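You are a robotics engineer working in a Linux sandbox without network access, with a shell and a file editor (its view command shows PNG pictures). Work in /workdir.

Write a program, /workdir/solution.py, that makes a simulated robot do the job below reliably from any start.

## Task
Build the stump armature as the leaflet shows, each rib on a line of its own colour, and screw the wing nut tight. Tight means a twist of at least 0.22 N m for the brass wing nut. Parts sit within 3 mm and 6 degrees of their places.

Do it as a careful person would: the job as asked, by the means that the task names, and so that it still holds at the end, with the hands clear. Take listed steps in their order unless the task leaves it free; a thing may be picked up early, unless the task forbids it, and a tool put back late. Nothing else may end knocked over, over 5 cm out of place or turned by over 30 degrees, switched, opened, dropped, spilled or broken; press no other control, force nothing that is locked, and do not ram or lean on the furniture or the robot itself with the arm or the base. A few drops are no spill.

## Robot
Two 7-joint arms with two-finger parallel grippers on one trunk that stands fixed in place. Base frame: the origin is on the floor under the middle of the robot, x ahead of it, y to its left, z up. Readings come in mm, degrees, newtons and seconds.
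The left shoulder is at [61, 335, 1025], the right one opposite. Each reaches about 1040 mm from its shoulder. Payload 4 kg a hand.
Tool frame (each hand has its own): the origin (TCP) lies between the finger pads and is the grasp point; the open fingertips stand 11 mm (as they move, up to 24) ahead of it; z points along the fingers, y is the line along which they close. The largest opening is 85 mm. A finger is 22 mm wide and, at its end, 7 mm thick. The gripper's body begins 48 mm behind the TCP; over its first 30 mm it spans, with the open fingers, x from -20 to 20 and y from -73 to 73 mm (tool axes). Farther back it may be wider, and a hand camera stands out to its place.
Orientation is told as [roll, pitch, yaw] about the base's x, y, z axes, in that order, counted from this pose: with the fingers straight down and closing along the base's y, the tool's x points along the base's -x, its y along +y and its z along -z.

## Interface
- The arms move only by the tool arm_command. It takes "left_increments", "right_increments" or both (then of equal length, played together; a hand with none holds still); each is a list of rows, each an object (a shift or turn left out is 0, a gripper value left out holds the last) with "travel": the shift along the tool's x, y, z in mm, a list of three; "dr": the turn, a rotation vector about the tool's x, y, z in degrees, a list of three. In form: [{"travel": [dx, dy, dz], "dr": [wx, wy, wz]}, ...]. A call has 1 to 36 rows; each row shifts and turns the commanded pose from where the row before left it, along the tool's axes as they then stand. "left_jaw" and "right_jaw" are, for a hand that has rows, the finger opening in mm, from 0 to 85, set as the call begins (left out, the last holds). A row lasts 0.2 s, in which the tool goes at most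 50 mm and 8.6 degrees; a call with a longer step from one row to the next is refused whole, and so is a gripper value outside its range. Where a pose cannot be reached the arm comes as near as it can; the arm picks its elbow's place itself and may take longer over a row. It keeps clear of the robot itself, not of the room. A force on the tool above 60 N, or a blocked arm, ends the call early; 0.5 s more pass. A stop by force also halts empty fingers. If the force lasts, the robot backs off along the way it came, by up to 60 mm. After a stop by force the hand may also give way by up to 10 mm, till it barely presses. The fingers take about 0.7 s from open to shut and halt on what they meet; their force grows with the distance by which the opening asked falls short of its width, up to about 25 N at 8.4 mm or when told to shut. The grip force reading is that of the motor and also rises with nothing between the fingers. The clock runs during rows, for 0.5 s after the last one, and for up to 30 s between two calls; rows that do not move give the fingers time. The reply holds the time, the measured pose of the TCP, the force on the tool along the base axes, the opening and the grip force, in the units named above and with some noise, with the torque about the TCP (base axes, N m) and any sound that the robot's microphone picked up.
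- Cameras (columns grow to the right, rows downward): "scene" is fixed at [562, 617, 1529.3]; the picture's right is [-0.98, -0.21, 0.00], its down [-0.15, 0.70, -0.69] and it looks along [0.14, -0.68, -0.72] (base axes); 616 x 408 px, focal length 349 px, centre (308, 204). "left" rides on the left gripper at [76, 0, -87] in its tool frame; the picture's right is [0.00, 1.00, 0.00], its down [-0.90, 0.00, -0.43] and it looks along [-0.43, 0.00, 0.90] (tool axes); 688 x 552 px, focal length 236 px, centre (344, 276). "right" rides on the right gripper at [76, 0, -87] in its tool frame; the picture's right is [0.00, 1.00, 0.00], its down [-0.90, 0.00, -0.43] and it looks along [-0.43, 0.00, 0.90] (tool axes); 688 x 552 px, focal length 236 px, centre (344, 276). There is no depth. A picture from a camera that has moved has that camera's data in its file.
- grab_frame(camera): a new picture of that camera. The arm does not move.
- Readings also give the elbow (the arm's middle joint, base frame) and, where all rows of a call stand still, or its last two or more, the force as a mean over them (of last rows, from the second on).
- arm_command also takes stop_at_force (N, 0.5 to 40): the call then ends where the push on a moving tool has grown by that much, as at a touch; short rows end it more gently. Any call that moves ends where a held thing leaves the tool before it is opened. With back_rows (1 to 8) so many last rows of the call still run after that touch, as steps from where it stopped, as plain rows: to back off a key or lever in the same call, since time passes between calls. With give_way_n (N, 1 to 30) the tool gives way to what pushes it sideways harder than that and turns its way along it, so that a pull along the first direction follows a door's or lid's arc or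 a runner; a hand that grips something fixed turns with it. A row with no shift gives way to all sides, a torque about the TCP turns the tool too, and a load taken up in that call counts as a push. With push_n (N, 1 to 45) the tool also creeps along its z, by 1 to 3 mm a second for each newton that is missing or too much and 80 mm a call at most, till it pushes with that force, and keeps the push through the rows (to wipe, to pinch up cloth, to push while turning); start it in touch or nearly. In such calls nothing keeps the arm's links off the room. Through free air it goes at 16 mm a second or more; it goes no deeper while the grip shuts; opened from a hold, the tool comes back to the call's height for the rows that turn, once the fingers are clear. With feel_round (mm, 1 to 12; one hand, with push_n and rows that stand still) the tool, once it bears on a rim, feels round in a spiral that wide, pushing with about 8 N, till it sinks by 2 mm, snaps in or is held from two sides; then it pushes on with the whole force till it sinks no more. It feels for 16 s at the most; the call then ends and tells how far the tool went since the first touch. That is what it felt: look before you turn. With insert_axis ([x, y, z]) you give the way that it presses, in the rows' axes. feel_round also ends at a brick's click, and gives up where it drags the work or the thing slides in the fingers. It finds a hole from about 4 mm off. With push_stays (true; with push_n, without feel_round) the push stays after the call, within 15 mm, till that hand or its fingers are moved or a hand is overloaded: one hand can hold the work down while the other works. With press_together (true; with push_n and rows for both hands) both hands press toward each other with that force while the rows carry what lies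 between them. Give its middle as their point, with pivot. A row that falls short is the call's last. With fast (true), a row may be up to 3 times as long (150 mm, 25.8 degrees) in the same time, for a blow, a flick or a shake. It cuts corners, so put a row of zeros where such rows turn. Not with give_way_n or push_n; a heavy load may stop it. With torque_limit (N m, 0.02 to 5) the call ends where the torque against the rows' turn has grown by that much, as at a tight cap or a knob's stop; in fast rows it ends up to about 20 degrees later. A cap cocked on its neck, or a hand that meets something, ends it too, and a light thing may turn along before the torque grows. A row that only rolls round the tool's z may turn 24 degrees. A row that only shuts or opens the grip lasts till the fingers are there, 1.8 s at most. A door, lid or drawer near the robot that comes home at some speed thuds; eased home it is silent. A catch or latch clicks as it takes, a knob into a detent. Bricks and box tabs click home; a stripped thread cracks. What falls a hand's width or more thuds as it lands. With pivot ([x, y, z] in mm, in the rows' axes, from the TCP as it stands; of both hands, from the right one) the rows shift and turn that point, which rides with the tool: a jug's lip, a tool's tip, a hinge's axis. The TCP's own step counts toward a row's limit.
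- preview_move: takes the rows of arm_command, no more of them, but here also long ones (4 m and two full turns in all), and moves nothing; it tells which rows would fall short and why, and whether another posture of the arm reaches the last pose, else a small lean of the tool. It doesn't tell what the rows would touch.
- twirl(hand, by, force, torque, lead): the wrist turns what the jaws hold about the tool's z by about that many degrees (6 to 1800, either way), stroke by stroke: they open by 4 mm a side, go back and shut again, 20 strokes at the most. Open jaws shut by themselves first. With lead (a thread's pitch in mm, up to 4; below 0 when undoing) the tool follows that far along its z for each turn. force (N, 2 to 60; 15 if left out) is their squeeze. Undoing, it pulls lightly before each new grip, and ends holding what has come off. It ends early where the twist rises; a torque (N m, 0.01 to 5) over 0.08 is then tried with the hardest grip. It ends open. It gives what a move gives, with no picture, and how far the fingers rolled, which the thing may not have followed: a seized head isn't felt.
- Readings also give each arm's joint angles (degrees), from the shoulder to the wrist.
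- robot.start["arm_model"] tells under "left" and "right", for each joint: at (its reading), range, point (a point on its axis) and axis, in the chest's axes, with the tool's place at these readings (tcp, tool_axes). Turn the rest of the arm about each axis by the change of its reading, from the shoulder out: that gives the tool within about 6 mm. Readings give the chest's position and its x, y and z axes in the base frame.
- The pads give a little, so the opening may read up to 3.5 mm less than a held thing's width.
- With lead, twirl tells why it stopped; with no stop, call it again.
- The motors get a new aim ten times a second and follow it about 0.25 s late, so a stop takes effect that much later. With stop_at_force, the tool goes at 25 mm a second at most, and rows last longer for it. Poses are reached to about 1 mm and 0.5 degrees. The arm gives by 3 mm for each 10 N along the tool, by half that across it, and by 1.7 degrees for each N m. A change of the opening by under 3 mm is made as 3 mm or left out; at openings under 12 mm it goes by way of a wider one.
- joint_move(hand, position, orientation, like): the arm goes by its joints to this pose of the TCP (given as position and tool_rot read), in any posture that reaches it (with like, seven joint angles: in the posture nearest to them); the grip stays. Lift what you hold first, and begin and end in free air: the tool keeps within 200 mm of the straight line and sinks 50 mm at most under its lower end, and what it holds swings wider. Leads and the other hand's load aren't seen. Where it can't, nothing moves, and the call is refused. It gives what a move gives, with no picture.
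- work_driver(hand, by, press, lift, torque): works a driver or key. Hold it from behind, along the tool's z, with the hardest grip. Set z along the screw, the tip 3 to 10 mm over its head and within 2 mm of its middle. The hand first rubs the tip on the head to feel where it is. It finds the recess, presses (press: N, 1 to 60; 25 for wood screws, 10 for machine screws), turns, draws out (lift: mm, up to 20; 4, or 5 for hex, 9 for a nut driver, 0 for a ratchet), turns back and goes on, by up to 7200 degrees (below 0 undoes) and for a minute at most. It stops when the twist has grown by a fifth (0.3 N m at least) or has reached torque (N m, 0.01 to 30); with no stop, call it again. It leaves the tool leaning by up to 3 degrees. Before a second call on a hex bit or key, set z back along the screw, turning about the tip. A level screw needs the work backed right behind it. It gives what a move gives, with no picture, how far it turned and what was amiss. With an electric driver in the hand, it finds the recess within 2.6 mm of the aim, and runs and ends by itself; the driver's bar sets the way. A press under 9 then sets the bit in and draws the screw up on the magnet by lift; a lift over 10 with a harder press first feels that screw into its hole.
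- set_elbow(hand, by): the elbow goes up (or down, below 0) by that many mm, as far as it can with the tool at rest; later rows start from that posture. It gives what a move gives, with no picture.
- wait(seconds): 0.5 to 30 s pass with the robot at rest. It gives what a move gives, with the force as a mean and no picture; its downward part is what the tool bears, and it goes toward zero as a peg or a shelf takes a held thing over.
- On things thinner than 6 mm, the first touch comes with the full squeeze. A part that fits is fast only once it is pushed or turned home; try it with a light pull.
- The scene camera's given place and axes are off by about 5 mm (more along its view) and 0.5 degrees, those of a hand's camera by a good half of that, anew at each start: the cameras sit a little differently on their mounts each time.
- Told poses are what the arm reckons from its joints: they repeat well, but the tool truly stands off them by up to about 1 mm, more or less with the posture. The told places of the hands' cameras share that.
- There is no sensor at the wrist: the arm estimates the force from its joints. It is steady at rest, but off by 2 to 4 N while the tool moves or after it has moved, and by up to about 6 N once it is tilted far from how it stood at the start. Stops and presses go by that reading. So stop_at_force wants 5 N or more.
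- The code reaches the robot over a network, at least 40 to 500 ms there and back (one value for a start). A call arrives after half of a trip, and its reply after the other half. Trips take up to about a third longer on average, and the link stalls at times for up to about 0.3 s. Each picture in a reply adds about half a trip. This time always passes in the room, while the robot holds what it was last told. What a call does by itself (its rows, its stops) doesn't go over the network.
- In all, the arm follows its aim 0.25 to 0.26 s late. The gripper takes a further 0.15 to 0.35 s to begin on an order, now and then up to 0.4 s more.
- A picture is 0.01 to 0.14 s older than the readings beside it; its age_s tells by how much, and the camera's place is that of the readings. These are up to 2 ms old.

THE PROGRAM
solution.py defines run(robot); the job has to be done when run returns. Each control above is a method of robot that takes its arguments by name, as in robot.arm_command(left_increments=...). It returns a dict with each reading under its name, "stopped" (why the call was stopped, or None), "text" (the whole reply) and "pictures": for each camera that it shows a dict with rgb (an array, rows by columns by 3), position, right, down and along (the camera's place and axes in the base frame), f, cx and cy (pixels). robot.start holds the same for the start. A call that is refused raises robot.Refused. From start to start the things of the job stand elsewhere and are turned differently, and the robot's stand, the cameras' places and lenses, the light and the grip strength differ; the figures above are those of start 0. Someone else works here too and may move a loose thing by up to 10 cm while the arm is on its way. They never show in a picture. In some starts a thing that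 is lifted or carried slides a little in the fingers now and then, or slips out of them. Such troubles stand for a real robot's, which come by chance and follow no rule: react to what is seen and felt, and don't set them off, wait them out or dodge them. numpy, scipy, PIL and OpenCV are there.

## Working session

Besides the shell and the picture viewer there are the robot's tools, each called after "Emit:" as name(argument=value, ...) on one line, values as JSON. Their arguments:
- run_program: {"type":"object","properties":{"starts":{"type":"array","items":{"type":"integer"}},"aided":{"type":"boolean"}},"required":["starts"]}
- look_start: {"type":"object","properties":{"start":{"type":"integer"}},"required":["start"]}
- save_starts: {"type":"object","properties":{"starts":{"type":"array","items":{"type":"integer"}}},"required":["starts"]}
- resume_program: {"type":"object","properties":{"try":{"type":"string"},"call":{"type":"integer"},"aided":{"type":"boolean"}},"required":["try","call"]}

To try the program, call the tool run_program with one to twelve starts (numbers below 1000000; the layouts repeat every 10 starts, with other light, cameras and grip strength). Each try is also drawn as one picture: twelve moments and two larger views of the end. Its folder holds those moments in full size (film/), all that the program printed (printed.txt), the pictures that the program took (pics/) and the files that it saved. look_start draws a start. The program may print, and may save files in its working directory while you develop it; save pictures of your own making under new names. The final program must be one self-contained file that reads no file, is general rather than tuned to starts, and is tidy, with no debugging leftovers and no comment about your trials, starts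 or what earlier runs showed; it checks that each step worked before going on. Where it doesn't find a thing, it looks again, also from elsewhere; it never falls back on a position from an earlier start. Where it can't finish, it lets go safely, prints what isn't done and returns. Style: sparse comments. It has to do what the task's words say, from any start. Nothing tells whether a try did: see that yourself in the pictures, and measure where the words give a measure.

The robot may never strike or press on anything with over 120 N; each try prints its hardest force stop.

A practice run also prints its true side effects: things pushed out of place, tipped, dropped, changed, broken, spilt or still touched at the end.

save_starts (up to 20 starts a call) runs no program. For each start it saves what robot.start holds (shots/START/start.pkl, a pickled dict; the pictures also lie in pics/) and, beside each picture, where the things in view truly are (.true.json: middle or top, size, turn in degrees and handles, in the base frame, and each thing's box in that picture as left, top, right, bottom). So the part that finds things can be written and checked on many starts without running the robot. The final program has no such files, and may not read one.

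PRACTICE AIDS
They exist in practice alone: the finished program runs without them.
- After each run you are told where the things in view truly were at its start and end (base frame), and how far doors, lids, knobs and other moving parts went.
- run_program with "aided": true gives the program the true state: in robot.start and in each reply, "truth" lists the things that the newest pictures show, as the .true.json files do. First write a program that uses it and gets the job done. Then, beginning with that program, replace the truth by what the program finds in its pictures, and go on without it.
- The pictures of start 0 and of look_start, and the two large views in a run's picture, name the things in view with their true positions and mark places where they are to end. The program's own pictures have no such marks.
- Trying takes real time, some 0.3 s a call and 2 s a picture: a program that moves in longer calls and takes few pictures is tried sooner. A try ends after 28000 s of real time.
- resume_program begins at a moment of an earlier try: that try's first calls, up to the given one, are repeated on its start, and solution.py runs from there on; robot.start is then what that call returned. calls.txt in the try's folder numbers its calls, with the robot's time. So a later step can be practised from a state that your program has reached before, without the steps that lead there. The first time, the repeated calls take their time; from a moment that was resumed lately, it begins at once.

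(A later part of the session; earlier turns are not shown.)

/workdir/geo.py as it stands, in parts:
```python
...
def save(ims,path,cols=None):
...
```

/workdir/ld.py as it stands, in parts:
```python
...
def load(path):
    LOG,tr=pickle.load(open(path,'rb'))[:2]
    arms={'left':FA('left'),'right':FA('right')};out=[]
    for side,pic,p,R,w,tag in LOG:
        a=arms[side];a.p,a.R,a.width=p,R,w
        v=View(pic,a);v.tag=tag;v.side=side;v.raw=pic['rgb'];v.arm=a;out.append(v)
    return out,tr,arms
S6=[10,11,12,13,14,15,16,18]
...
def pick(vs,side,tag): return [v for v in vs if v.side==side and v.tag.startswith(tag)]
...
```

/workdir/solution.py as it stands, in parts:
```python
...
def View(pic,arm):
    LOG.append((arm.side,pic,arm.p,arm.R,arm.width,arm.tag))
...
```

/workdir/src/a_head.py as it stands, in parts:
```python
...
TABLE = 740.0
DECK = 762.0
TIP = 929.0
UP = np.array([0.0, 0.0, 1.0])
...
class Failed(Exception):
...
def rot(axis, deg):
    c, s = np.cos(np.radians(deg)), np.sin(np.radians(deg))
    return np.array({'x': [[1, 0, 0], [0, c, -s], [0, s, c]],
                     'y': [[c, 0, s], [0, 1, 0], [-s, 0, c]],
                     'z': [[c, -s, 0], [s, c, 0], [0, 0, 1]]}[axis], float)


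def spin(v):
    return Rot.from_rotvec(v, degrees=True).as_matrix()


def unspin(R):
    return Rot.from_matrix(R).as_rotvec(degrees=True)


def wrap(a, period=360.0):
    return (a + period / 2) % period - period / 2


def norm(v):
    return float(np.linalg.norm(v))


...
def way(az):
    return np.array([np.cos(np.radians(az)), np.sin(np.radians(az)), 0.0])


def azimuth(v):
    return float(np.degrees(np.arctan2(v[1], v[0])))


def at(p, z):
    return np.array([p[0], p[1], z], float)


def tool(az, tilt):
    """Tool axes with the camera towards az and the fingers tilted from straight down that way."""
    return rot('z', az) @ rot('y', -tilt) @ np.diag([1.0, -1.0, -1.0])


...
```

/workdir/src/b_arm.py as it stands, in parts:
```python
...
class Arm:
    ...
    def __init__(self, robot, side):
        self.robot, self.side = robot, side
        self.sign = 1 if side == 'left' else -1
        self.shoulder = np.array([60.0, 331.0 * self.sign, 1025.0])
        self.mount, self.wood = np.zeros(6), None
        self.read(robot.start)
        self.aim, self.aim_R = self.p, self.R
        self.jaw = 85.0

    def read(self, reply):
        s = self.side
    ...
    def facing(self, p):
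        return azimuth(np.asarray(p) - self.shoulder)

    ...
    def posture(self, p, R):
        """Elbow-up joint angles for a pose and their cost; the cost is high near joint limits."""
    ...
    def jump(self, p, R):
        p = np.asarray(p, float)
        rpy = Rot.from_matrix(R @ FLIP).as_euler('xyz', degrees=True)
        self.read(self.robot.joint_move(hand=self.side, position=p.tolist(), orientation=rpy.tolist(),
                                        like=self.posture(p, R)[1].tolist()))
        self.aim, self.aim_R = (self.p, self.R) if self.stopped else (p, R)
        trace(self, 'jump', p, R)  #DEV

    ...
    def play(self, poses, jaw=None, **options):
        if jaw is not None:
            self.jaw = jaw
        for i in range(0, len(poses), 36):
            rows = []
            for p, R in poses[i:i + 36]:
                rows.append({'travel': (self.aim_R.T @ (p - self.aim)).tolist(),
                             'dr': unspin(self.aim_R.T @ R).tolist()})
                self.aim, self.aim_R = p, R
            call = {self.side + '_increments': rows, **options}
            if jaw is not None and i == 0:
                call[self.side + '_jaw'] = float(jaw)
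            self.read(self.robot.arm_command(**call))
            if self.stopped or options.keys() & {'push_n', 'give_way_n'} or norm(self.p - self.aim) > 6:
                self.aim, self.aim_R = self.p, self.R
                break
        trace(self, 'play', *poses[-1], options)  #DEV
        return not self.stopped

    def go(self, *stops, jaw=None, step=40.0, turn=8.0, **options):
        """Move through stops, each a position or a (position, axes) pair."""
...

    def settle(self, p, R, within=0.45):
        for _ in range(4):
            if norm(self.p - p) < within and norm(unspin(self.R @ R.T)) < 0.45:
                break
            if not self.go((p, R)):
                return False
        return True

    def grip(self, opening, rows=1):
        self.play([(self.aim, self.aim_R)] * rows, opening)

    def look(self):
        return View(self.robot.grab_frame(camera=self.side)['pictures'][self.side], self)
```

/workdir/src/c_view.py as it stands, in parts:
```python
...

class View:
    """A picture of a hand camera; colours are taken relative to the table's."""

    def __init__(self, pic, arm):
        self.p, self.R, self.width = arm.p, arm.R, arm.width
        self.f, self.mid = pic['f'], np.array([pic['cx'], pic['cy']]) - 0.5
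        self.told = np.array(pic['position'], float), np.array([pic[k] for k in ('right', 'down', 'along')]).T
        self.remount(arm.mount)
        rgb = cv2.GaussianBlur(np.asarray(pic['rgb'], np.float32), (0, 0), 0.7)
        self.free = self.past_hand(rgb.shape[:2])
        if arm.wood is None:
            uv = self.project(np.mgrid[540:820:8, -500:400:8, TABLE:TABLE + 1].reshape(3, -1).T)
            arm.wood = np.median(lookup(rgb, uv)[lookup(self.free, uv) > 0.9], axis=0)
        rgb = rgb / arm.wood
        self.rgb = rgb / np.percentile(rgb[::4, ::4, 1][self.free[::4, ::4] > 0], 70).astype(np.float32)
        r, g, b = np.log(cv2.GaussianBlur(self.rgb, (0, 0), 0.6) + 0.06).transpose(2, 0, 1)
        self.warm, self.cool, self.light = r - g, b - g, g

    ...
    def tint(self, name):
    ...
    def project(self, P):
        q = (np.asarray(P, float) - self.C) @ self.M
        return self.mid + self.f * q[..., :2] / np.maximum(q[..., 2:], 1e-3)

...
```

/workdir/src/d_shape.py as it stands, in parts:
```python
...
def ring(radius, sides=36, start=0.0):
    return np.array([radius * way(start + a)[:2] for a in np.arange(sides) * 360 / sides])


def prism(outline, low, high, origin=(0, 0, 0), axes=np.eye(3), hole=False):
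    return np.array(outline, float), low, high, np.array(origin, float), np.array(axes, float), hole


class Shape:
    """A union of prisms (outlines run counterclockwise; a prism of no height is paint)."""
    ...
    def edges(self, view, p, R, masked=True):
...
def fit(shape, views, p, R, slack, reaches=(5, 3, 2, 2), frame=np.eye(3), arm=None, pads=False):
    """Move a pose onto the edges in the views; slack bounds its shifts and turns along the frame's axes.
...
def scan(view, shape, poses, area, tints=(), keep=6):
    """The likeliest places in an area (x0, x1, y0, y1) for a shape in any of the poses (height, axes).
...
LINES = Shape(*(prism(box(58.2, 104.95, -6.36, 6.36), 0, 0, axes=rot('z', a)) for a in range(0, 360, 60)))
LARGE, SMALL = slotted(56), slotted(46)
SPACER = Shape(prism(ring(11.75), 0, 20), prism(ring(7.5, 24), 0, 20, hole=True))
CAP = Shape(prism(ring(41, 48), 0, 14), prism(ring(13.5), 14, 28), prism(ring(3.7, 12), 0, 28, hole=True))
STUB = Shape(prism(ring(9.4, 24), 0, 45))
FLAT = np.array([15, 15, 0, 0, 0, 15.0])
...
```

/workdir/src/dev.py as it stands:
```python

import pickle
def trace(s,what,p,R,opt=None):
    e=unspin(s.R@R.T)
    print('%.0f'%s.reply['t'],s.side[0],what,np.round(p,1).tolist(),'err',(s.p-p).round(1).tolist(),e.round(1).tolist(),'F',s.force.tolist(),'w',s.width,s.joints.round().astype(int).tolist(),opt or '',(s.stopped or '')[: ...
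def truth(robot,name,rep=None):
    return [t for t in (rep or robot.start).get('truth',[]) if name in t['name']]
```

View /workdir/v/b.png

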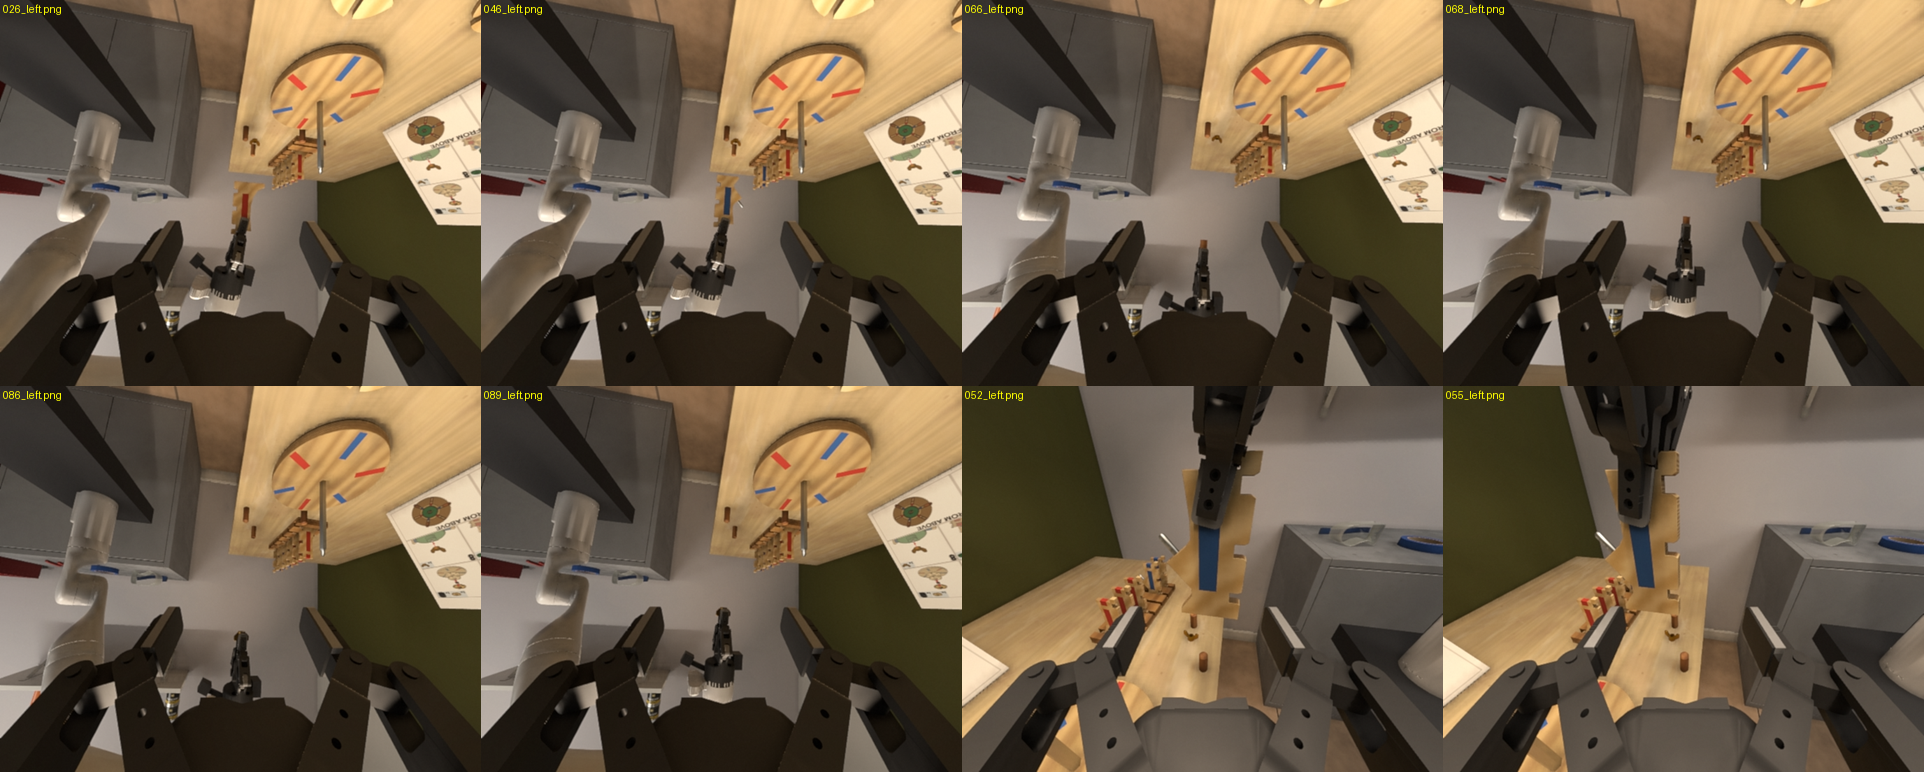

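```bash
cd /workdir; cat > src/z_dev.py <<'EOF'
import pickle,time as _time
from PIL import Image as _Image
_LOG=open('log.txt','w');_V=[];_IM=[];_T=[0]
def log(*a):
    print('%.0f'%_T[0],*[np.round(x,1).tolist() if isinstance(x,np.ndarray) else round(float(x),2) if isinstance(x,(float,np.floating)) else x for x in a],file=_LOG,flush=True)
def trace(s,what,p,R,opt=None):
    e=unspin(s.R@R.T);_T[0]=s.reply['t']
    log('  ',s.side[0],what,np.round(p,1),'err',s.p-p,e,'F',s.force,'w',s.width,s.joints.round().astype(int).tolist(),opt or '',(s.stopped or '')[:110], s.reply.get('sound','') or '')
def keep(v,arm):
    v.n=len(_V);_V.append((arm.side,v.p,v.R,v.width,arm.mount.copy(),arm.wood,_T[0]))
def show(v,items,text,half=None):
    sh,p,R=items[0];c=p+R@sh.middle
    half=half or max(25,0.75*v.f*norm(sh.points.max(0)-sh.points.min(0))*.85/max(60,(c-v.C)@v.M[:,2]))
    sc=240/(2*half);x0,y0=np.round(v.project(c)-half)
    M=np.array([[sc,0,-x0*sc+(sc-1)/2],[0,sc,-y0*sc+(sc-1)/2]])
    im=cv2.warpAffine((np.clip(np.clip(v.rgb,0,9)**.7/1.35,0,1)*255).astype(np.uint8),M,(240,240),flags=cv2.INTER_CUBIC)
    for sh,p,R in items:
        P,_=sh.edges(v,p,R)
        for q in np.round(v.project(p+P@R.T)@M[:,:2].T+M[:,2]).astype(int):
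            if 0<=q[0]<240 and 0<=q[1]<240: im[q[1],q[0]]=(0,255,0)
    cv2.putText(im,'%d %s'%(v.n,text),(2,12),0,.42,(255,0,0),1);_IM.append(im)
def dump():
    pickle.dump(_V,open('views.pkl','wb'))
    for j in range(0,len(_IM),32):
        ims=_IM[j:j+32];W=np.zeros((240*((len(ims)+7)//8),240*8,3),np.uint8)
        for k,i in enumerate(ims): W[240*(k//8):240*(k//8+1),240*(k%8):240*(k%8+1)]=i
        _Image.fromarray(W).save('fits%d.jpg'%(j//32),quality=88)
def truth(robot,name,rep=None):
    return [t for t in (rep or robot.start).get('truth',[]) if name in t['name']]
def save_state(job):
    pickle.dump({a.side:(a.mount,a.wood,a.base,a.yaw) for a in (job.left,job.right)},open('state.pkl','wb'))
EOF
rm -f src/dev.py
python3 - <<'EOF'
s=open('src/b_arm.py').read()
s=s.replace("""        return View(self.robot.grab_frame(camera=self.side)['pictures'][self.side], self)
""","""        reply = self.robot.grab_frame(camera=self.side)
        self.read(reply)
        view = View(reply['pictures'][self.side], self)
        keep(view, self)  #DEV
        return view
""")
s=s.replace("""    def settle(self""","""    def travel(self, p, R, over=1000.0):
        \"\"\"Up to the height over, across by the joints, and down.\"\"\"
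        if norm(at(p - self.aim, 0)) > 60 or norm(unspin(R @ self.aim_R.T)) > 25:
            if self.aim[2] < over - 5:
                self.go(at(self.aim, over))
            self.jump(at(p, max(p[2], over)), R)
        return norm(self.p - p) < 2 or self.go((p, R))

    def settle(self""")
s=s.replace("""        self.mount, self.wood = np.zeros(6), None
""","""        self.mount, self.wood = np.zeros(6), None
        self.base, self.yaw = None, None
""")
open('src/b_arm.py','w').write(s)
s=open('src/d_shape.py').read()
s=s.replace("CAP = Shape(prism(ring(41, 48), 0, 14), prism(ring(13.5), 14, 28), prism(ring(3.7, 12), 0, 28, hole=True))","CAP = Shape(prism(ring(41, 48), 0, 13.5), prism(ring(13.5), 13.5, 29), prism(ring(3.9, 12), 0, 29, hole=True))")
open('src/d_shape.py','w').write(s)
EOF
cat > src/e_find.py <<'EOF'
# ---------------------------------------------------------------- finding things

class Kind:
    def __init__(self, name, shape, tint, period=None, grip=0.0, floor=0.0):
        self.name, self.shape, self.tint, self.period = name, shape, tint, period
        self.grip, self.floor, self.height = grip, floor, shape.points[:, 2].max()

    def slack(self, shift=15.0):
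        return [shift, shift, 0, 0, 0, 15 if self.period else 0]


def around(p, reach):
    return p[0] - reach, p[0] + reach, p[1] - reach, p[1] + reach


def spot(view, kind, area, z=TABLE + 1):
    """Things of a kind that stand in an area, the surest first, as (place, axes)."""
    poses = [(z, rot('z', a)) for a in range(0, kind.period or 1, 6)]
    found = []
    for score, p, R in scan(view, kind.shape, poses, area, [(view.tint(kind.tint), kind.shape.body)]):
        p, R, met = fit(kind.shape, [view], p, R, kind.slack(), (4, 3, 2, 2))
        log('spot', kind.name, p, azimuth(R[:, 0]), score, met)  #DEV
        if score > 0.3 and met > 0.5 and score + met > 1.0:
            found.append((score + met, p, R))
    return [f[1:] for f in sorted(found, key=lambda f: -f[0])]


def spot_base(view):
    marks = [np.array([r * way(a) for a in range(first, 360, 120) for r in (66, 76, 86, 96)]) for first in (0, 60)]
    tints = [(view.tint(name), P) for name, P in zip(('red', 'blue'), marks)]
    for _, p, R in scan(view, LINES, [(DECK, rot('z', a)) for a in range(0, 120, 5)], (560, 840, -280, 70), tints, 1):
        p, R, met = fit(LINES, [view], p, R, [30, 30, 8, 0, 0, 30], (6, 4, 3, 2))
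        if met > 0.6:
            return p, R


SPACERS = Kind('spacer', SPACER, 'grey', grip=23.5)
LARGE_DISC = Kind('large disc', LARGE, 'pale', 60, grip=27, floor=8.5)
SMALL_DISC = Kind('small disc', SMALL, 'pale', 60, grip=27, floor=8.5)
CROWN = Kind('cap', CAP, 'green', grip=27, floor=13.5)


EOF
cat > src/j_job.py <<'EOF'
# ---------------------------------------------------------------- the job

class Job:
    LEAN = 55
    LOOKOUTS = {'left': [(620, 220, 10), (760, 240, 30), (620, 40, 25)],
                'right': [(560, -340, 10), (680, -420, 25), (620, -150, 25)]}

    def __init__(self, robot):
        self.robot = robot
        self.left, self.right = Arm(robot, 'left'), Arm(robot, 'right')
        self.top = 0.0

    def park(self, arm):
        arm.travel(np.array([500, 380 * arm.sign, 1060]), tool(0, 10))

    def lookouts(self, arm):
        for x, y, tilt in self.LOOKOUTS[arm.side]:
            arm.travel(np.array([x, y, 1000.0]), tool(0, tilt))
            yield arm.look()

    def learn_base(self, arm):
        """Find the base and, from several sides of it, how the camera sits on the hand."""
        for view in self.lookouts(arm):
            if seen := spot_base(view):
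                break
        else:
            raise Failed('the base was not found')
        (p, R), views, az = seen, [view], arm.facing(seen[0])
        for turn, tilt, back in ((0, 25, 110), (45, 40, 70), (-45, 40, 70), (0, self.LEAN, 25)):
            arm.travel(at(p, 990) - back * way(az + turn), tool(az + turn, tilt), 990)
            views.append(arm.look())
        p, R, _ = fit(LINES, views, at(p, DECK), R, [30, 30, 0, 0, 0, 30], (8, 5, 3, 2), arm=arm)
        p, R, met = fit(LINES, views, p, R, [30, 30, 6, 0, 0, 30], (5, 4, 3, 2, 2), arm=arm, pads=True)
        if met < 0.6:
            raise Failed('the base was not seen clearly')
        arm.base, arm.yaw = p, azimuth(R[:, 0])
        log('base', p, arm.yaw, met, arm.mount, 'last', fit(LINES, views[-1:], p, R, FLAT)[0])  #DEV

    def find(self, arm, kind, area):
        for view in self.lookouts(arm):
            for p, R in spot(view, kind, area):
                return p, R
        raise Failed(f'no {kind.name} was found')

    def stack(self, kind):
        arm = self.left
        p, R = self.find(arm, kind, (505, 985, -20, 470))
        home = arm.facing(arm.base)
        az = arm.facing(p)
        if kind.period:
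            az += wrap(home - az - arm.yaw + azimuth(R[:, 0]), 60) * 0.6
        T = tool(az, self.LEAN)
        arm.travel(at(p, p[2] + kind.floor + 75) - 35 * way(az), T, 900)
        arm.grip(50)
        view = arm.look()
        p, R = spot(view, kind, around(p, 12))[0]
        show(view, [(kind.shape, p, R)], 'pre')  #DEV
        hold = at(p, p[2] + kind.floor + 24.5) - 12 * way(az)
        arm.go(hold + 28 * UP, jaw=kind.grip + 16)
        arm.go(hold, stop_at_force=10)
        arm.grip(0)
        local = arm.R.T @ (p - arm.p), arm.R.T @ R
        arm.go(hold + 30 * UP)

        def in_hand():
            view = arm.look()
            p, R = arm.p + arm.R @ local[0], arm.R @ local[1]
            q, Q, met = fit(kind.shape, [view], p, R, [8, 2, 8, 2, 10, 2] if not kind.period else [8, 2, 8, 8, 10, 8], (8, 5, 3, 2, 2), arm.R)
            log('held', arm.R.T @ (q - p), arm.R.T @ unspin(Q @ R.T), met, 'axis', Q[:, 2] * 57.3)  #DEV
            show(view, [(kind.shape, q, Q)], 'held %.2f' % met)  #DEV
            return arm.R.T @ (q - arm.p), arm.R.T @ Q

        local = in_hand()
        turn = home - az
        if kind.period:
            turn += wrap(arm.yaw - azimuth((arm.R @ local[1])[:, 0]) - turn, 60)
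        T = rot('z', turn) @ T
        arm.travel(at(arm.base, TIP + 25) - T @ local[0], T, TIP + 25 - (T @ local[0])[2])
        local = in_hand()
        if kind.period:
            T = rot('z', wrap(arm.yaw - azimuth((T @ local[1])[:, 0]), 60)) @ T
        over = at(arm.base, 0) - T @ local[0]
        arm.settle(over + (TIP + 5) * UP, T)
        seat = arm.base[2] + self.top
        for z in np.linspace(TIP - 10, seat - 4, 6):
            if not arm.go(over + z * UP, stop_at_force=12):
                break
        log('seat', (arm.p + arm.R @ local[0])[2], 'wanted', seat)  #DEV
        arm.go(arm.p + 1.0 * UP)
        arm.grip(kind.grip + 20, 3)
        arm.go(arm.aim + 6 * UP, arm.aim + 12 * UP - 45 * way(home))
        self.top += kind.height
        arm.go(at(arm.aim, 990))
        view = arm.look()
        q, Q, met = fit(kind.shape, [view], at(arm.base, seat), rot('z', arm.yaw), [3, 3, 15, 0, 0, 10])
        log('placed', q - at(arm.base, seat), azimuth(Q[:, 0]) - arm.yaw, met)  #DEV
        show(view, [(kind.shape, q, Q)], 'placed %.2f' % met)  #DEV

    def build(self):
        for arm in (self.left, self.right):
            arm.go(at(arm.p, max(arm.p[2], 1060)))
        for arm in (self.right, self.left):
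            self.park(arm)
        for arm in (self.right, self.left):
            self.learn_base(arm)
            if arm is self.right:
                self.park(arm)
        save_state(self)  #DEV
        for disc in (LARGE_DISC, SMALL_DISC, SMALL_DISC):
            self.stack(SPACERS)
            self.stack(disc)
        self.park(self.left)
        explore(self)


def explore(job):
    A = job.right
    ribs = sorted([np.array(t['centre']) for t in truth(job.robot, 'rib')], key=lambda c: c[1])
    for c, az in ((ribs[0], 60), (ribs[0], 90), (ribs[-1], -70), (ribs[-1], -100)):
        A.travel(at(c, 915) - 75 * way(az), tool(az, 62), 1000)
        A.look()
    job.park(A)


def run(robot):
    try:
        Job(robot).build()
    except Failed as trouble:
        print('Not done:', trouble)
    finally:  #DEV
        dump()  #DEV
EOF
sed -i 's/^DECK = 762.0/DECK = 763.0/' src/a_head.py
cat > mk.sh <<'EOF'
#!/bin/sh
cd /workdir
if [ "$1" = final ]; then cat src/[a-y]_*.py | grep -v '#DEV' > solution.py; else cat src/[a-z]_*.py > solution.py; fi
python3 -m py_compile solution.py && wc -l solution.py
EOF
chmod +x mk.sh; ./mk.sh; python3 - <<'EOF'
exec(open('/workdir/ld.py').read())
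for s in S6:
    vs,tr,arms=load('runs/006_start%d/log.pkl'%s)
    B=T(tr,'base')[0]
    for side in ('left','right'):
        r=spot_base(pick(vs,side,'survey')[0]);print(s,side,r and (r[0]-at(B['centre'],763),wrap(azimuth(r[1][:,0])-B['yaw'],120)))
class Rb: start=pickle.load(open('shots/0/start.pkl','rb'))
A=Arm(Rb,'right')
for c,az in (([749,-532],60),([749,-532],90),([754,-302],-70),([754,-302],-100)):
    for z in (915,1000): print(az,z,A.posture(at(c,z)-75*way(az),tool(az,62)))
EOF
```

```text
705 solution.py
10 left (array([ 0.26, -1.84,  7.28]), -0.21199316453567008)
10 right (array([-0.46, -2.69, -2.41]), -0.010083914153625528)
11 left (array([-3.64, -1.77, -0.59]), 0.04648538772340771)
11 right (array([2.77, 3.53, 1.23]), 0.5598505151986615)
12 left (array([0.23, 0.72, 1.77]), 0.3465239167354355)
12 right (array([3.38, 1.94, 9.9 ]), 0.43390678135386906)
13 left (array([-3.6 ,  3.39, -2.77]), 0.11800574718154166)
13 right (array([0.99, 1.89, 4.69]), 0.07932927362480768)
14 left (array([ 0.02, -1.39,  0.82]), 0.4495229551747002)
14 right (array([-1.71, -0.23, 10.38]), 0.3721400736859266)
15 left (array([ 4.16,  3.57, -2.45]), 0.5421870833148432)
15 right (array([-0.38, -1.68,  1.71]), 0.6319096711086445)
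16 left (array([-0.01, -1.94, -1.1 ]), 0.3293044290288947)
16 right (array([ 0.15,  1.34, -1.72]), 0.5041865056563211)
18 left (array([-0.32,  1.94,  1.11]), -0.43991601913901945)
18 right (array([-1.82, -2.74,  1.19]), -0.7197377933807729)
60 915 (np.float64(0.6653491884186518), array([-44.31,  77.29,   0.  ,  23.22, -59.63,  97.41, 106.1 ]))
60 1000 (np.float64(1.3300579955219323), array([-44.31,  74.4 ,   0.  ,  14.3 , -61.51, 103.23,  95.66]))
90 915 (1000.0, None)
90 1000 (1000.0, None)
-70 915 (np.float64(0.6648146098649149), array([  31.79,   67.41,    0.  ,   46.28,   59.83,   88.65, -116.28]))
-70 1000 (np.float64(0.6664724512032294), array([  31.79,   62.02,   -0.  ,   42.17,   59.98,   93.42, -108.07]))
-100 915 (1000.0, None)
-100 1000 (1000.0, None)
```

```bash
cd /workdir; python3 - <<'EOF'
s=open('src/j_job.py').read()
a=s.index('        explore(self)');b=s.index('def run')
s=s[:a]+'\n\n'+s[b:]
open('src/j_job.py','w').write(s)
EOF
./mk.sh
```

```text
695 solution.py
```

Emit:
run_program(starts=[0,3], aided=true)

```text
start 0: the program crashed; ended at 21 s after 6 calls; force stops 0; side effects: none; picture: runs/007_start0/film.png
truly, at the start (base frame, mm): armature base middle [673.0, -114.0, 834.0], turned -81.0 degrees; large slotted disc middle [610.0, 103.0, 752.0], turned -88.0 degrees; spacer tube middle [706.0, 210.0, 750.0], turned -76.0 degrees; small slotted disc middle [607.0, 262.0, 752.0], turned -55.0 degrees; spacer tube middle [719.0, 265.0, 750.0], turned -106.0 degrees; small slotted disc middle [780.0, 89.0, 752.0], turned -32.0 degrees; spacer tube middle [667.0, 358.0, 750.0], turned -82.0 degrees; red root rib middle [754.0, -302.0, 811.0], turned -1.0 degrees; blue branch rib middle [749.0, -440.0, 811.0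], turned -1.0 degrees; red root rib middle [753.0, -348.0, 811.0], turned -1.0 degrees; blue branch rib middle [749.0, -486.0, 811.0], turned -1.0 degrees; red root rib middle [753.0, -394.0, 811.0], turned -1.0 degrees; blue branch rib middle [748.0, -532.0, 811.0], turned -1.0 degrees; branch stub middle [601.0, -273.0, 762.0], turned -105.0 degrees; branch stub middle [608.0, -363.0, 762.0], turned -89.0 degrees; branch stub middle [608.0, -412.0, 762.0], turned -96.0 degrees
truly, at the end (base frame, mm): armature base middle [673.0, -114.0, 834.0], turned -81.0 degrees; large slotted disc middle [610.0, 103.0, 752.0], turned -88.0 degrees; spacer tube middle [706.0, 210.0, 750.0], turned -76.0 degrees; small slotted disc middle [607.0, 262.0, 752.0], turned -55.0 degrees; spacer tube middle [719.0, 265.0, 750.0], turned -106.0 degrees; small slotted disc middle [780.0, 89.0, 752.0], turned -32.0 degrees; spacer tube middle [667.0, 358.0, 750.0], turned -82.0 degrees; red root rib middle [754.0, -302.0, 811.0], turned -1.0 degrees; blue branch rib middle [749.0, -440.0, 811.0], turned -1.0 degrees; red root rib middle [753.0, -348.0, 811.0], turned -1.0 degrees; blue branch rib middle [749.0, -486.0, 811.0], turned -1.0 degrees; red root rib middle [753.0, -394.0, 811.0], turned -1.0 degrees; blue branch rib middle [748.0, -532.0, 811.0], turned -1.0 degrees; branch stub middle [601.0, -273.0, 762.0], turned -105.0 degrees; branch stub middle [608.0, -363.0, 762.0], turned -89.0 degrees; branch stub middle [608.0, -412.0, 762.0], turned -96.0 degrees
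Traceback (most recent call last):
  File "solution.py", line 660, in run
    Job(robot).build()
    ~~~~~~~~~~~~~~~~^^
  File "solution.py", line 648, in build
    self.learn_base(arm)
    ~~~~~~~~~~~~~~~^^^^^
  File "solution.py", line 566, in learn_base
    for view in self.lookouts(arm):
                ~~~~~~~~~~~~~^^^^^
  File "solution.py", line 562, in lookouts
    yield arm.look()
          ~~~~~~~~^^
  File "solution.py", line 204, in look
    self.read(reply)
    ~~~~~~~~~^^^^^^^
  File "solution.py", line 87, in read
    self.p = np.array(reply[s + '_position'], float)
                      ~~~~~^^^^^^^^^^^^^^^^^
KeyError: 'right_position'

start 3: the program crashed; ended at 20 s after 6 calls; force stops 0; side effects: none; picture: runs/007_start3/film.png
truly, at the start (base frame, mm): armature base middle [636.0, -103.0, 834.0], turned -98.0 degrees; large slotted disc middle [641.0, 105.0, 752.0], turned -90.0 degrees; spacer tube middle [728.0, 204.0, 750.0], turned -85.0 degrees; small slotted disc middle [625.0, 279.0, 752.0], turned -59.0 degrees; spacer tube middle [724.0, 247.0, 750.0], turned -88.0 degrees; small slotted disc middle [786.0, 104.0, 752.0], turned -52.0 degrees; spacer tube middle [770.0, 346.0, 750.0], turned -70.0 degrees; red root rib middle [744.0, -325.0, 811.0], turned 1.0 degrees; blue branch rib middle [744.0, -463.0, 811.0], turned 1.0 degrees; red root rib middle [745.0, -371.0, 811.0], turned 1.0 degrees; blue branch rib middle [744.0, -509.0, 811.0], turned 1.0 degrees; red root rib middle [746.0, -417.0, 811.0], turned 1.0 degrees; blue branch rib middle [745.0, -555.0, 811.0], turned 1.0 degrees; branch stub middle [632.0, -268.0, 762.0], turned -101.0 degrees; branch stub middle [582.0, -334.0, 762.0],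 turned -71.0 degrees; branch stub middle [647.0, -394.0, 762.0], turned -124.0 degrees
truly, at the end (base frame, mm): armature base middle [636.0, -103.0, 834.0], turned -98.0 degrees; large slotted disc middle [641.0, 105.0, 752.0], turned -90.0 degrees; spacer tube middle [728.0, 204.0, 750.0], turned -85.0 degrees; small slotted disc middle [625.0, 279.0, 752.0], turned -59.0 degrees; spacer tube middle [724.0, 247.0, 750.0], turned -88.0 degrees; small slotted disc middle [786.0, 104.0, 752.0], turned -52.0 degrees; spacer tube middle [770.0, 346.0, 750.0], turned -70.0 degrees; red root rib middle [744.0, -325.0, 811.0], turned 1.0 degrees; blue branch rib middle [744.0, -463.0, 811.0], turned 1.0 degrees; red root rib middle [745.0, -371.0, 811.0], turned 1.0 degrees; blue branch rib middle [744.0, -509.0, 811.0], turned 1.0 degrees; red root rib middle [746.0, -417.0, 811.0], turned 1.0 degrees; blue branch rib middle [745.0, -555.0, 811.0], turned 1.0 degrees; branch stub middle [632.0, -268.0, 762.0], turned -101.0 degrees; branch stub middle [582.0, -334.0, 762.0], turned -71.0 degrees; branch stub middle [647.0, -394.0, 762.0], turned -124.0 degrees
Traceback (most recent call last):
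  File "solution.py", line 660, in run
    Job(robot).build()
    ~~~~~~~~~~~~~~~~^^
  File "solution.py", line 648, in build
    self.learn_base(arm)
    ~~~~~~~~~~~~~~~^^^^^
  File "solution.py", line 566, in learn_base
    for view in self.lookouts(arm):
                ~~~~~~~~~~~~~^^^^^
  File "solution.py", line 562, in lookouts
    yield arm.look()
          ~~~~~~~~^^
  File "solution.py", line 204, in look
    self.read(reply)
    ~~~~~~~~~^^^^^^^
  File "solution.py", line 87, in read
    self.p = np.array(reply[s + '_position'], float)
                      ~~~~~^^^^^^^^^^^^^^^^^
KeyError: 'right_position'
```

```bash
cd /workdir; python3 - <<'EOF'
s=open('src/b_arm.py').read()
s=s.replace("""        reply = self.robot.grab_frame(camera=self.side)
        self.read(reply)
        view = View(reply['pictures'][self.side], self)
""","""        pic = self.robot.grab_frame(camera=self.side)['pictures'][self.side]
        C, M = camera_pose(pic)
        self.R = spin(unspin(M @ self.camera[1].T))
        self.p = C - self.R @ self.camera[0]
        view = View(pic, self)
""")
s=s.replace("""        self.aim, self.aim_R = self.p, self.R
        self.jaw = 85.0
""","""        self.aim, self.aim_R = self.p, self.R
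        C, M = camera_pose(robot.start['pictures'][side])
        self.camera = self.R.T @ (C - self.p), self.R.T @ M
""")
s=s.replace("""        if jaw is not None:
            self.jaw = jaw
""","")
open('src/b_arm.py','w').write(s)
s=open('src/c_view.py').read()
s=s.replace("""        self.told = np.array(pic['position'], float), np.array([pic[k] for k in ('right', 'down', 'along')]).T
""","""        self.told = camera_pose(pic)
""")
s=s.replace("""class View:""","""def camera_pose(pic):
    return np.array(pic['position'], float), np.array([pic[k] for k in ('right', 'down', 'along')], float).T


class View:""")
open('src/c_view.py','w').write(s)
EOF
./mk.sh
```

```text
700 solution.py
```

Emit:
run_program(starts=[0,3], aided=true)

```text
start 0: the program ran to its end; ended at 416 s after 198 calls; force stops 0; side effects: none; picture: runs/008_start0/film.png
truly, at the start (base frame, mm): armature base middle [673.0, -114.0, 834.0], turned -81.0 degrees; large slotted disc middle [610.0, 103.0, 752.0], turned -88.0 degrees; spacer tube middle [706.0, 210.0, 750.0], turned -76.0 degrees; small slotted disc middle [607.0, 262.0, 752.0], turned -55.0 degrees; spacer tube middle [719.0, 265.0, 750.0], turned -106.0 degrees; small slotted disc middle [780.0, 89.0, 752.0], turned -32.0 degrees; spacer tube middle [667.0, 358.0, 750.0], turned -82.0 degrees; red root rib middle [754.0, -302.0, 811.0], turned -1.0 degrees; blue branch rib middle [749.0, -440.0, 811.0], turned -1.0 degrees; red root rib middle [753.0, -348.0, 811.0], turned -1.0 degrees; blue branch rib middle [749.0, -486.0, 811.0], turned -1.0 degrees; red root rib middle [753.0, -394.0, 811.0], turned -1.0 degrees; blue branch rib middle [748.0, -532.0, 811.0], turned -1.0 degrees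; branch stub middle [601.0, -273.0, 762.0], turned -105.0 degrees; branch stub middle [608.0, -363.0, 762.0], turned -89.0 degrees; branch stub middle [608.0, -412.0, 762.0], turned -96.0 degrees
truly, at the end (base frame, mm): armature base middle [673.0, -113.0, 834.0], turned -81.0 degrees; large slotted disc middle [673.0, -113.0, 796.0], turned -80.0 degrees; small slotted disc middle [673.0, -113.0, 840.0], turned -76.0 degrees; spacer tube middle [673.0, -114.0, 862.0], turned -141.0 degrees; small slotted disc middle [674.0, -113.0, 923.0], turned -5.0 degrees; red root rib middle [754.0, -302.0, 811.0], turned -1.0 degrees; blue branch rib middle [749.0, -440.0, 811.0], turned -1.0 degrees; red root rib middle [753.0, -348.0, 811.0], turned -1.0 degrees; blue branch rib middle [749.0, -486.0, 811.0], turned -1.0 degrees; red root rib middle [753.0, -394.0, 811.0], turned -1.0 degrees; blue branch rib middle [748.0, -532.0, 811.0], turned -1.0 degrees; branch stub middle [601.0, -273.0, 762.0], turned -105.0 degrees; branch stub middle [608.0, -363.0, 762.0], turned -89.0 degrees; branch stub middle [608.0, -412.0, 762.0], turned -96.0 degrees; crown ring middle [835.0, 236.0, 754.0], turned -95.0 degrees; brass wing nut middle [547.0, -370.0, 751.0], turned -17.0 degrees

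start 3: the program crashed; ended at 257 s after 127 calls; force stops 0; side effects: ar disc2 is still touched; picture: runs/008_start3/film.png
truly, at the start (base frame, mm): armature base middle [636.0, -103.0, 834.0], turned -98.0 degrees; large slotted disc middle [641.0, 105.0, 752.0], turned -90.0 degrees; spacer tube middle [728.0, 204.0, 750.0], turned -85.0 degrees; small slotted disc middle [625.0, 279.0, 752.0], turned -59.0 degrees; spacer tube middle [724.0, 247.0, 750.0], turned -88.0 degrees; small slotted disc middle [786.0, 104.0, 752.0], turned -52.0 degrees; spacer tube middle [770.0, 346.0, 750.0], turned -70.0 degrees; red root rib middle [744.0, -325.0, 811.0], turned 1.0 degrees; blue branch rib middle [744.0, -463.0, 811.0], turned 1.0 degrees; red root rib middle [745.0, -371.0, 811.0], turned 1.0 degrees; blue branch rib middle [744.0, -509.0, 811.0], turned 1.0 degrees; red root rib middle [746.0, -417.0, 811.0], turned 1.0 degrees; blue branch rib middle [745.0, -555.0, 811.0], turned 1.0 degrees; branch stub middle [632.0, -268.0, 762.0], turned -101.0 degrees; branch stub middle [582.0, -334.0, 762.0], turned -71.0 degrees; branch stub middle [647.0, -394.0, 762.0], turned -124.0 degrees
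truly, at the end (base frame, mm): armature base middle [636.0, -103.0, 834.0], turned -98.0 degrees; large slotted disc middle [636.0, -103.0, 796.0], turned -98.0 degrees; small slotted disc middle [625.0, 279.0, 752.0], turned -59.0 degrees; spacer tube middle [719.0, 261.0, 750.0], turned -91.0 degrees; small slotted disc middle [785.0, 104.0, 966.0], turned -52.0 degrees; spacer tube middle [636.0, -103.0, 818.0], turned -109.0 degrees; red root rib middle [744.0, -325.0, 811.0], turned 1.0 degrees; blue branch rib middle [744.0, -463.0, 811.0], turned 1.0 degrees; red root rib middle [745.0, -371.0, 811.0], turned 1.0 degrees; blue branch rib middle [744.0, -509.0, 811.0], turned 1.0 degrees; red root rib middle [746.0, -417.0, 811.0], turned 1.0 degrees; blue branch rib middle [745.0, -555.0, 811.0], turned 1.0 degrees; branch stub middle [632.0, -268.0, 762.0], turned -101.0 degrees; branch stub middle [582.0, -334.0, 762.0], turned -71.0 degrees; branch stub middle [647.0, -394.0, 762.0], turned -124.0 degrees; crown ring middle [816.0, 251.0, 754.0], turned -115.0 degrees
Traceback (most recent call last):
  File "solution.py", line 665, in run
    Job(robot).build()
    ~~~~~~~~~~~~~~~~^^
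  File "solution.py", line 659, in build
    self.stack(disc)
    ~~~~~~~~~~^^^^^^
  File "solution.py", line 626, in stack
    arm.travel(at(arm.base, TIP + 25) - T @ local[0], T, TIP + 25 - (T @ local[0])[2])
    ~~~~~~~~~~^^^^^^^^^^^^^^^^^^^^^^^^^^^^^^^^^^^^^^^^^^^^^^^^^^^^^^^^^^^^^^^^^^^^^^^^
  File "solution.py", line 187, in travel
    self.jump(at(p, max(p[2], over)), R)
    ~~~~~~~~~^^^^^^^^^^^^^^^^^^^^^^^^^^^
  File "solution.py", line 130, in jump
    self.read(self.robot.joint_move(hand=self.side, position=p.tolist(), orientation=rpy.tolist(),
              ~~~~~~~~~~~~~~~~~~~~~^^^^^^^^^^^^^^^^^^^^^^^^^^^^^^^^^^^^^^^^^^^^^^^^^^^^^^^^^^^^^^^
Refused: it found no way there; nothing moved
```

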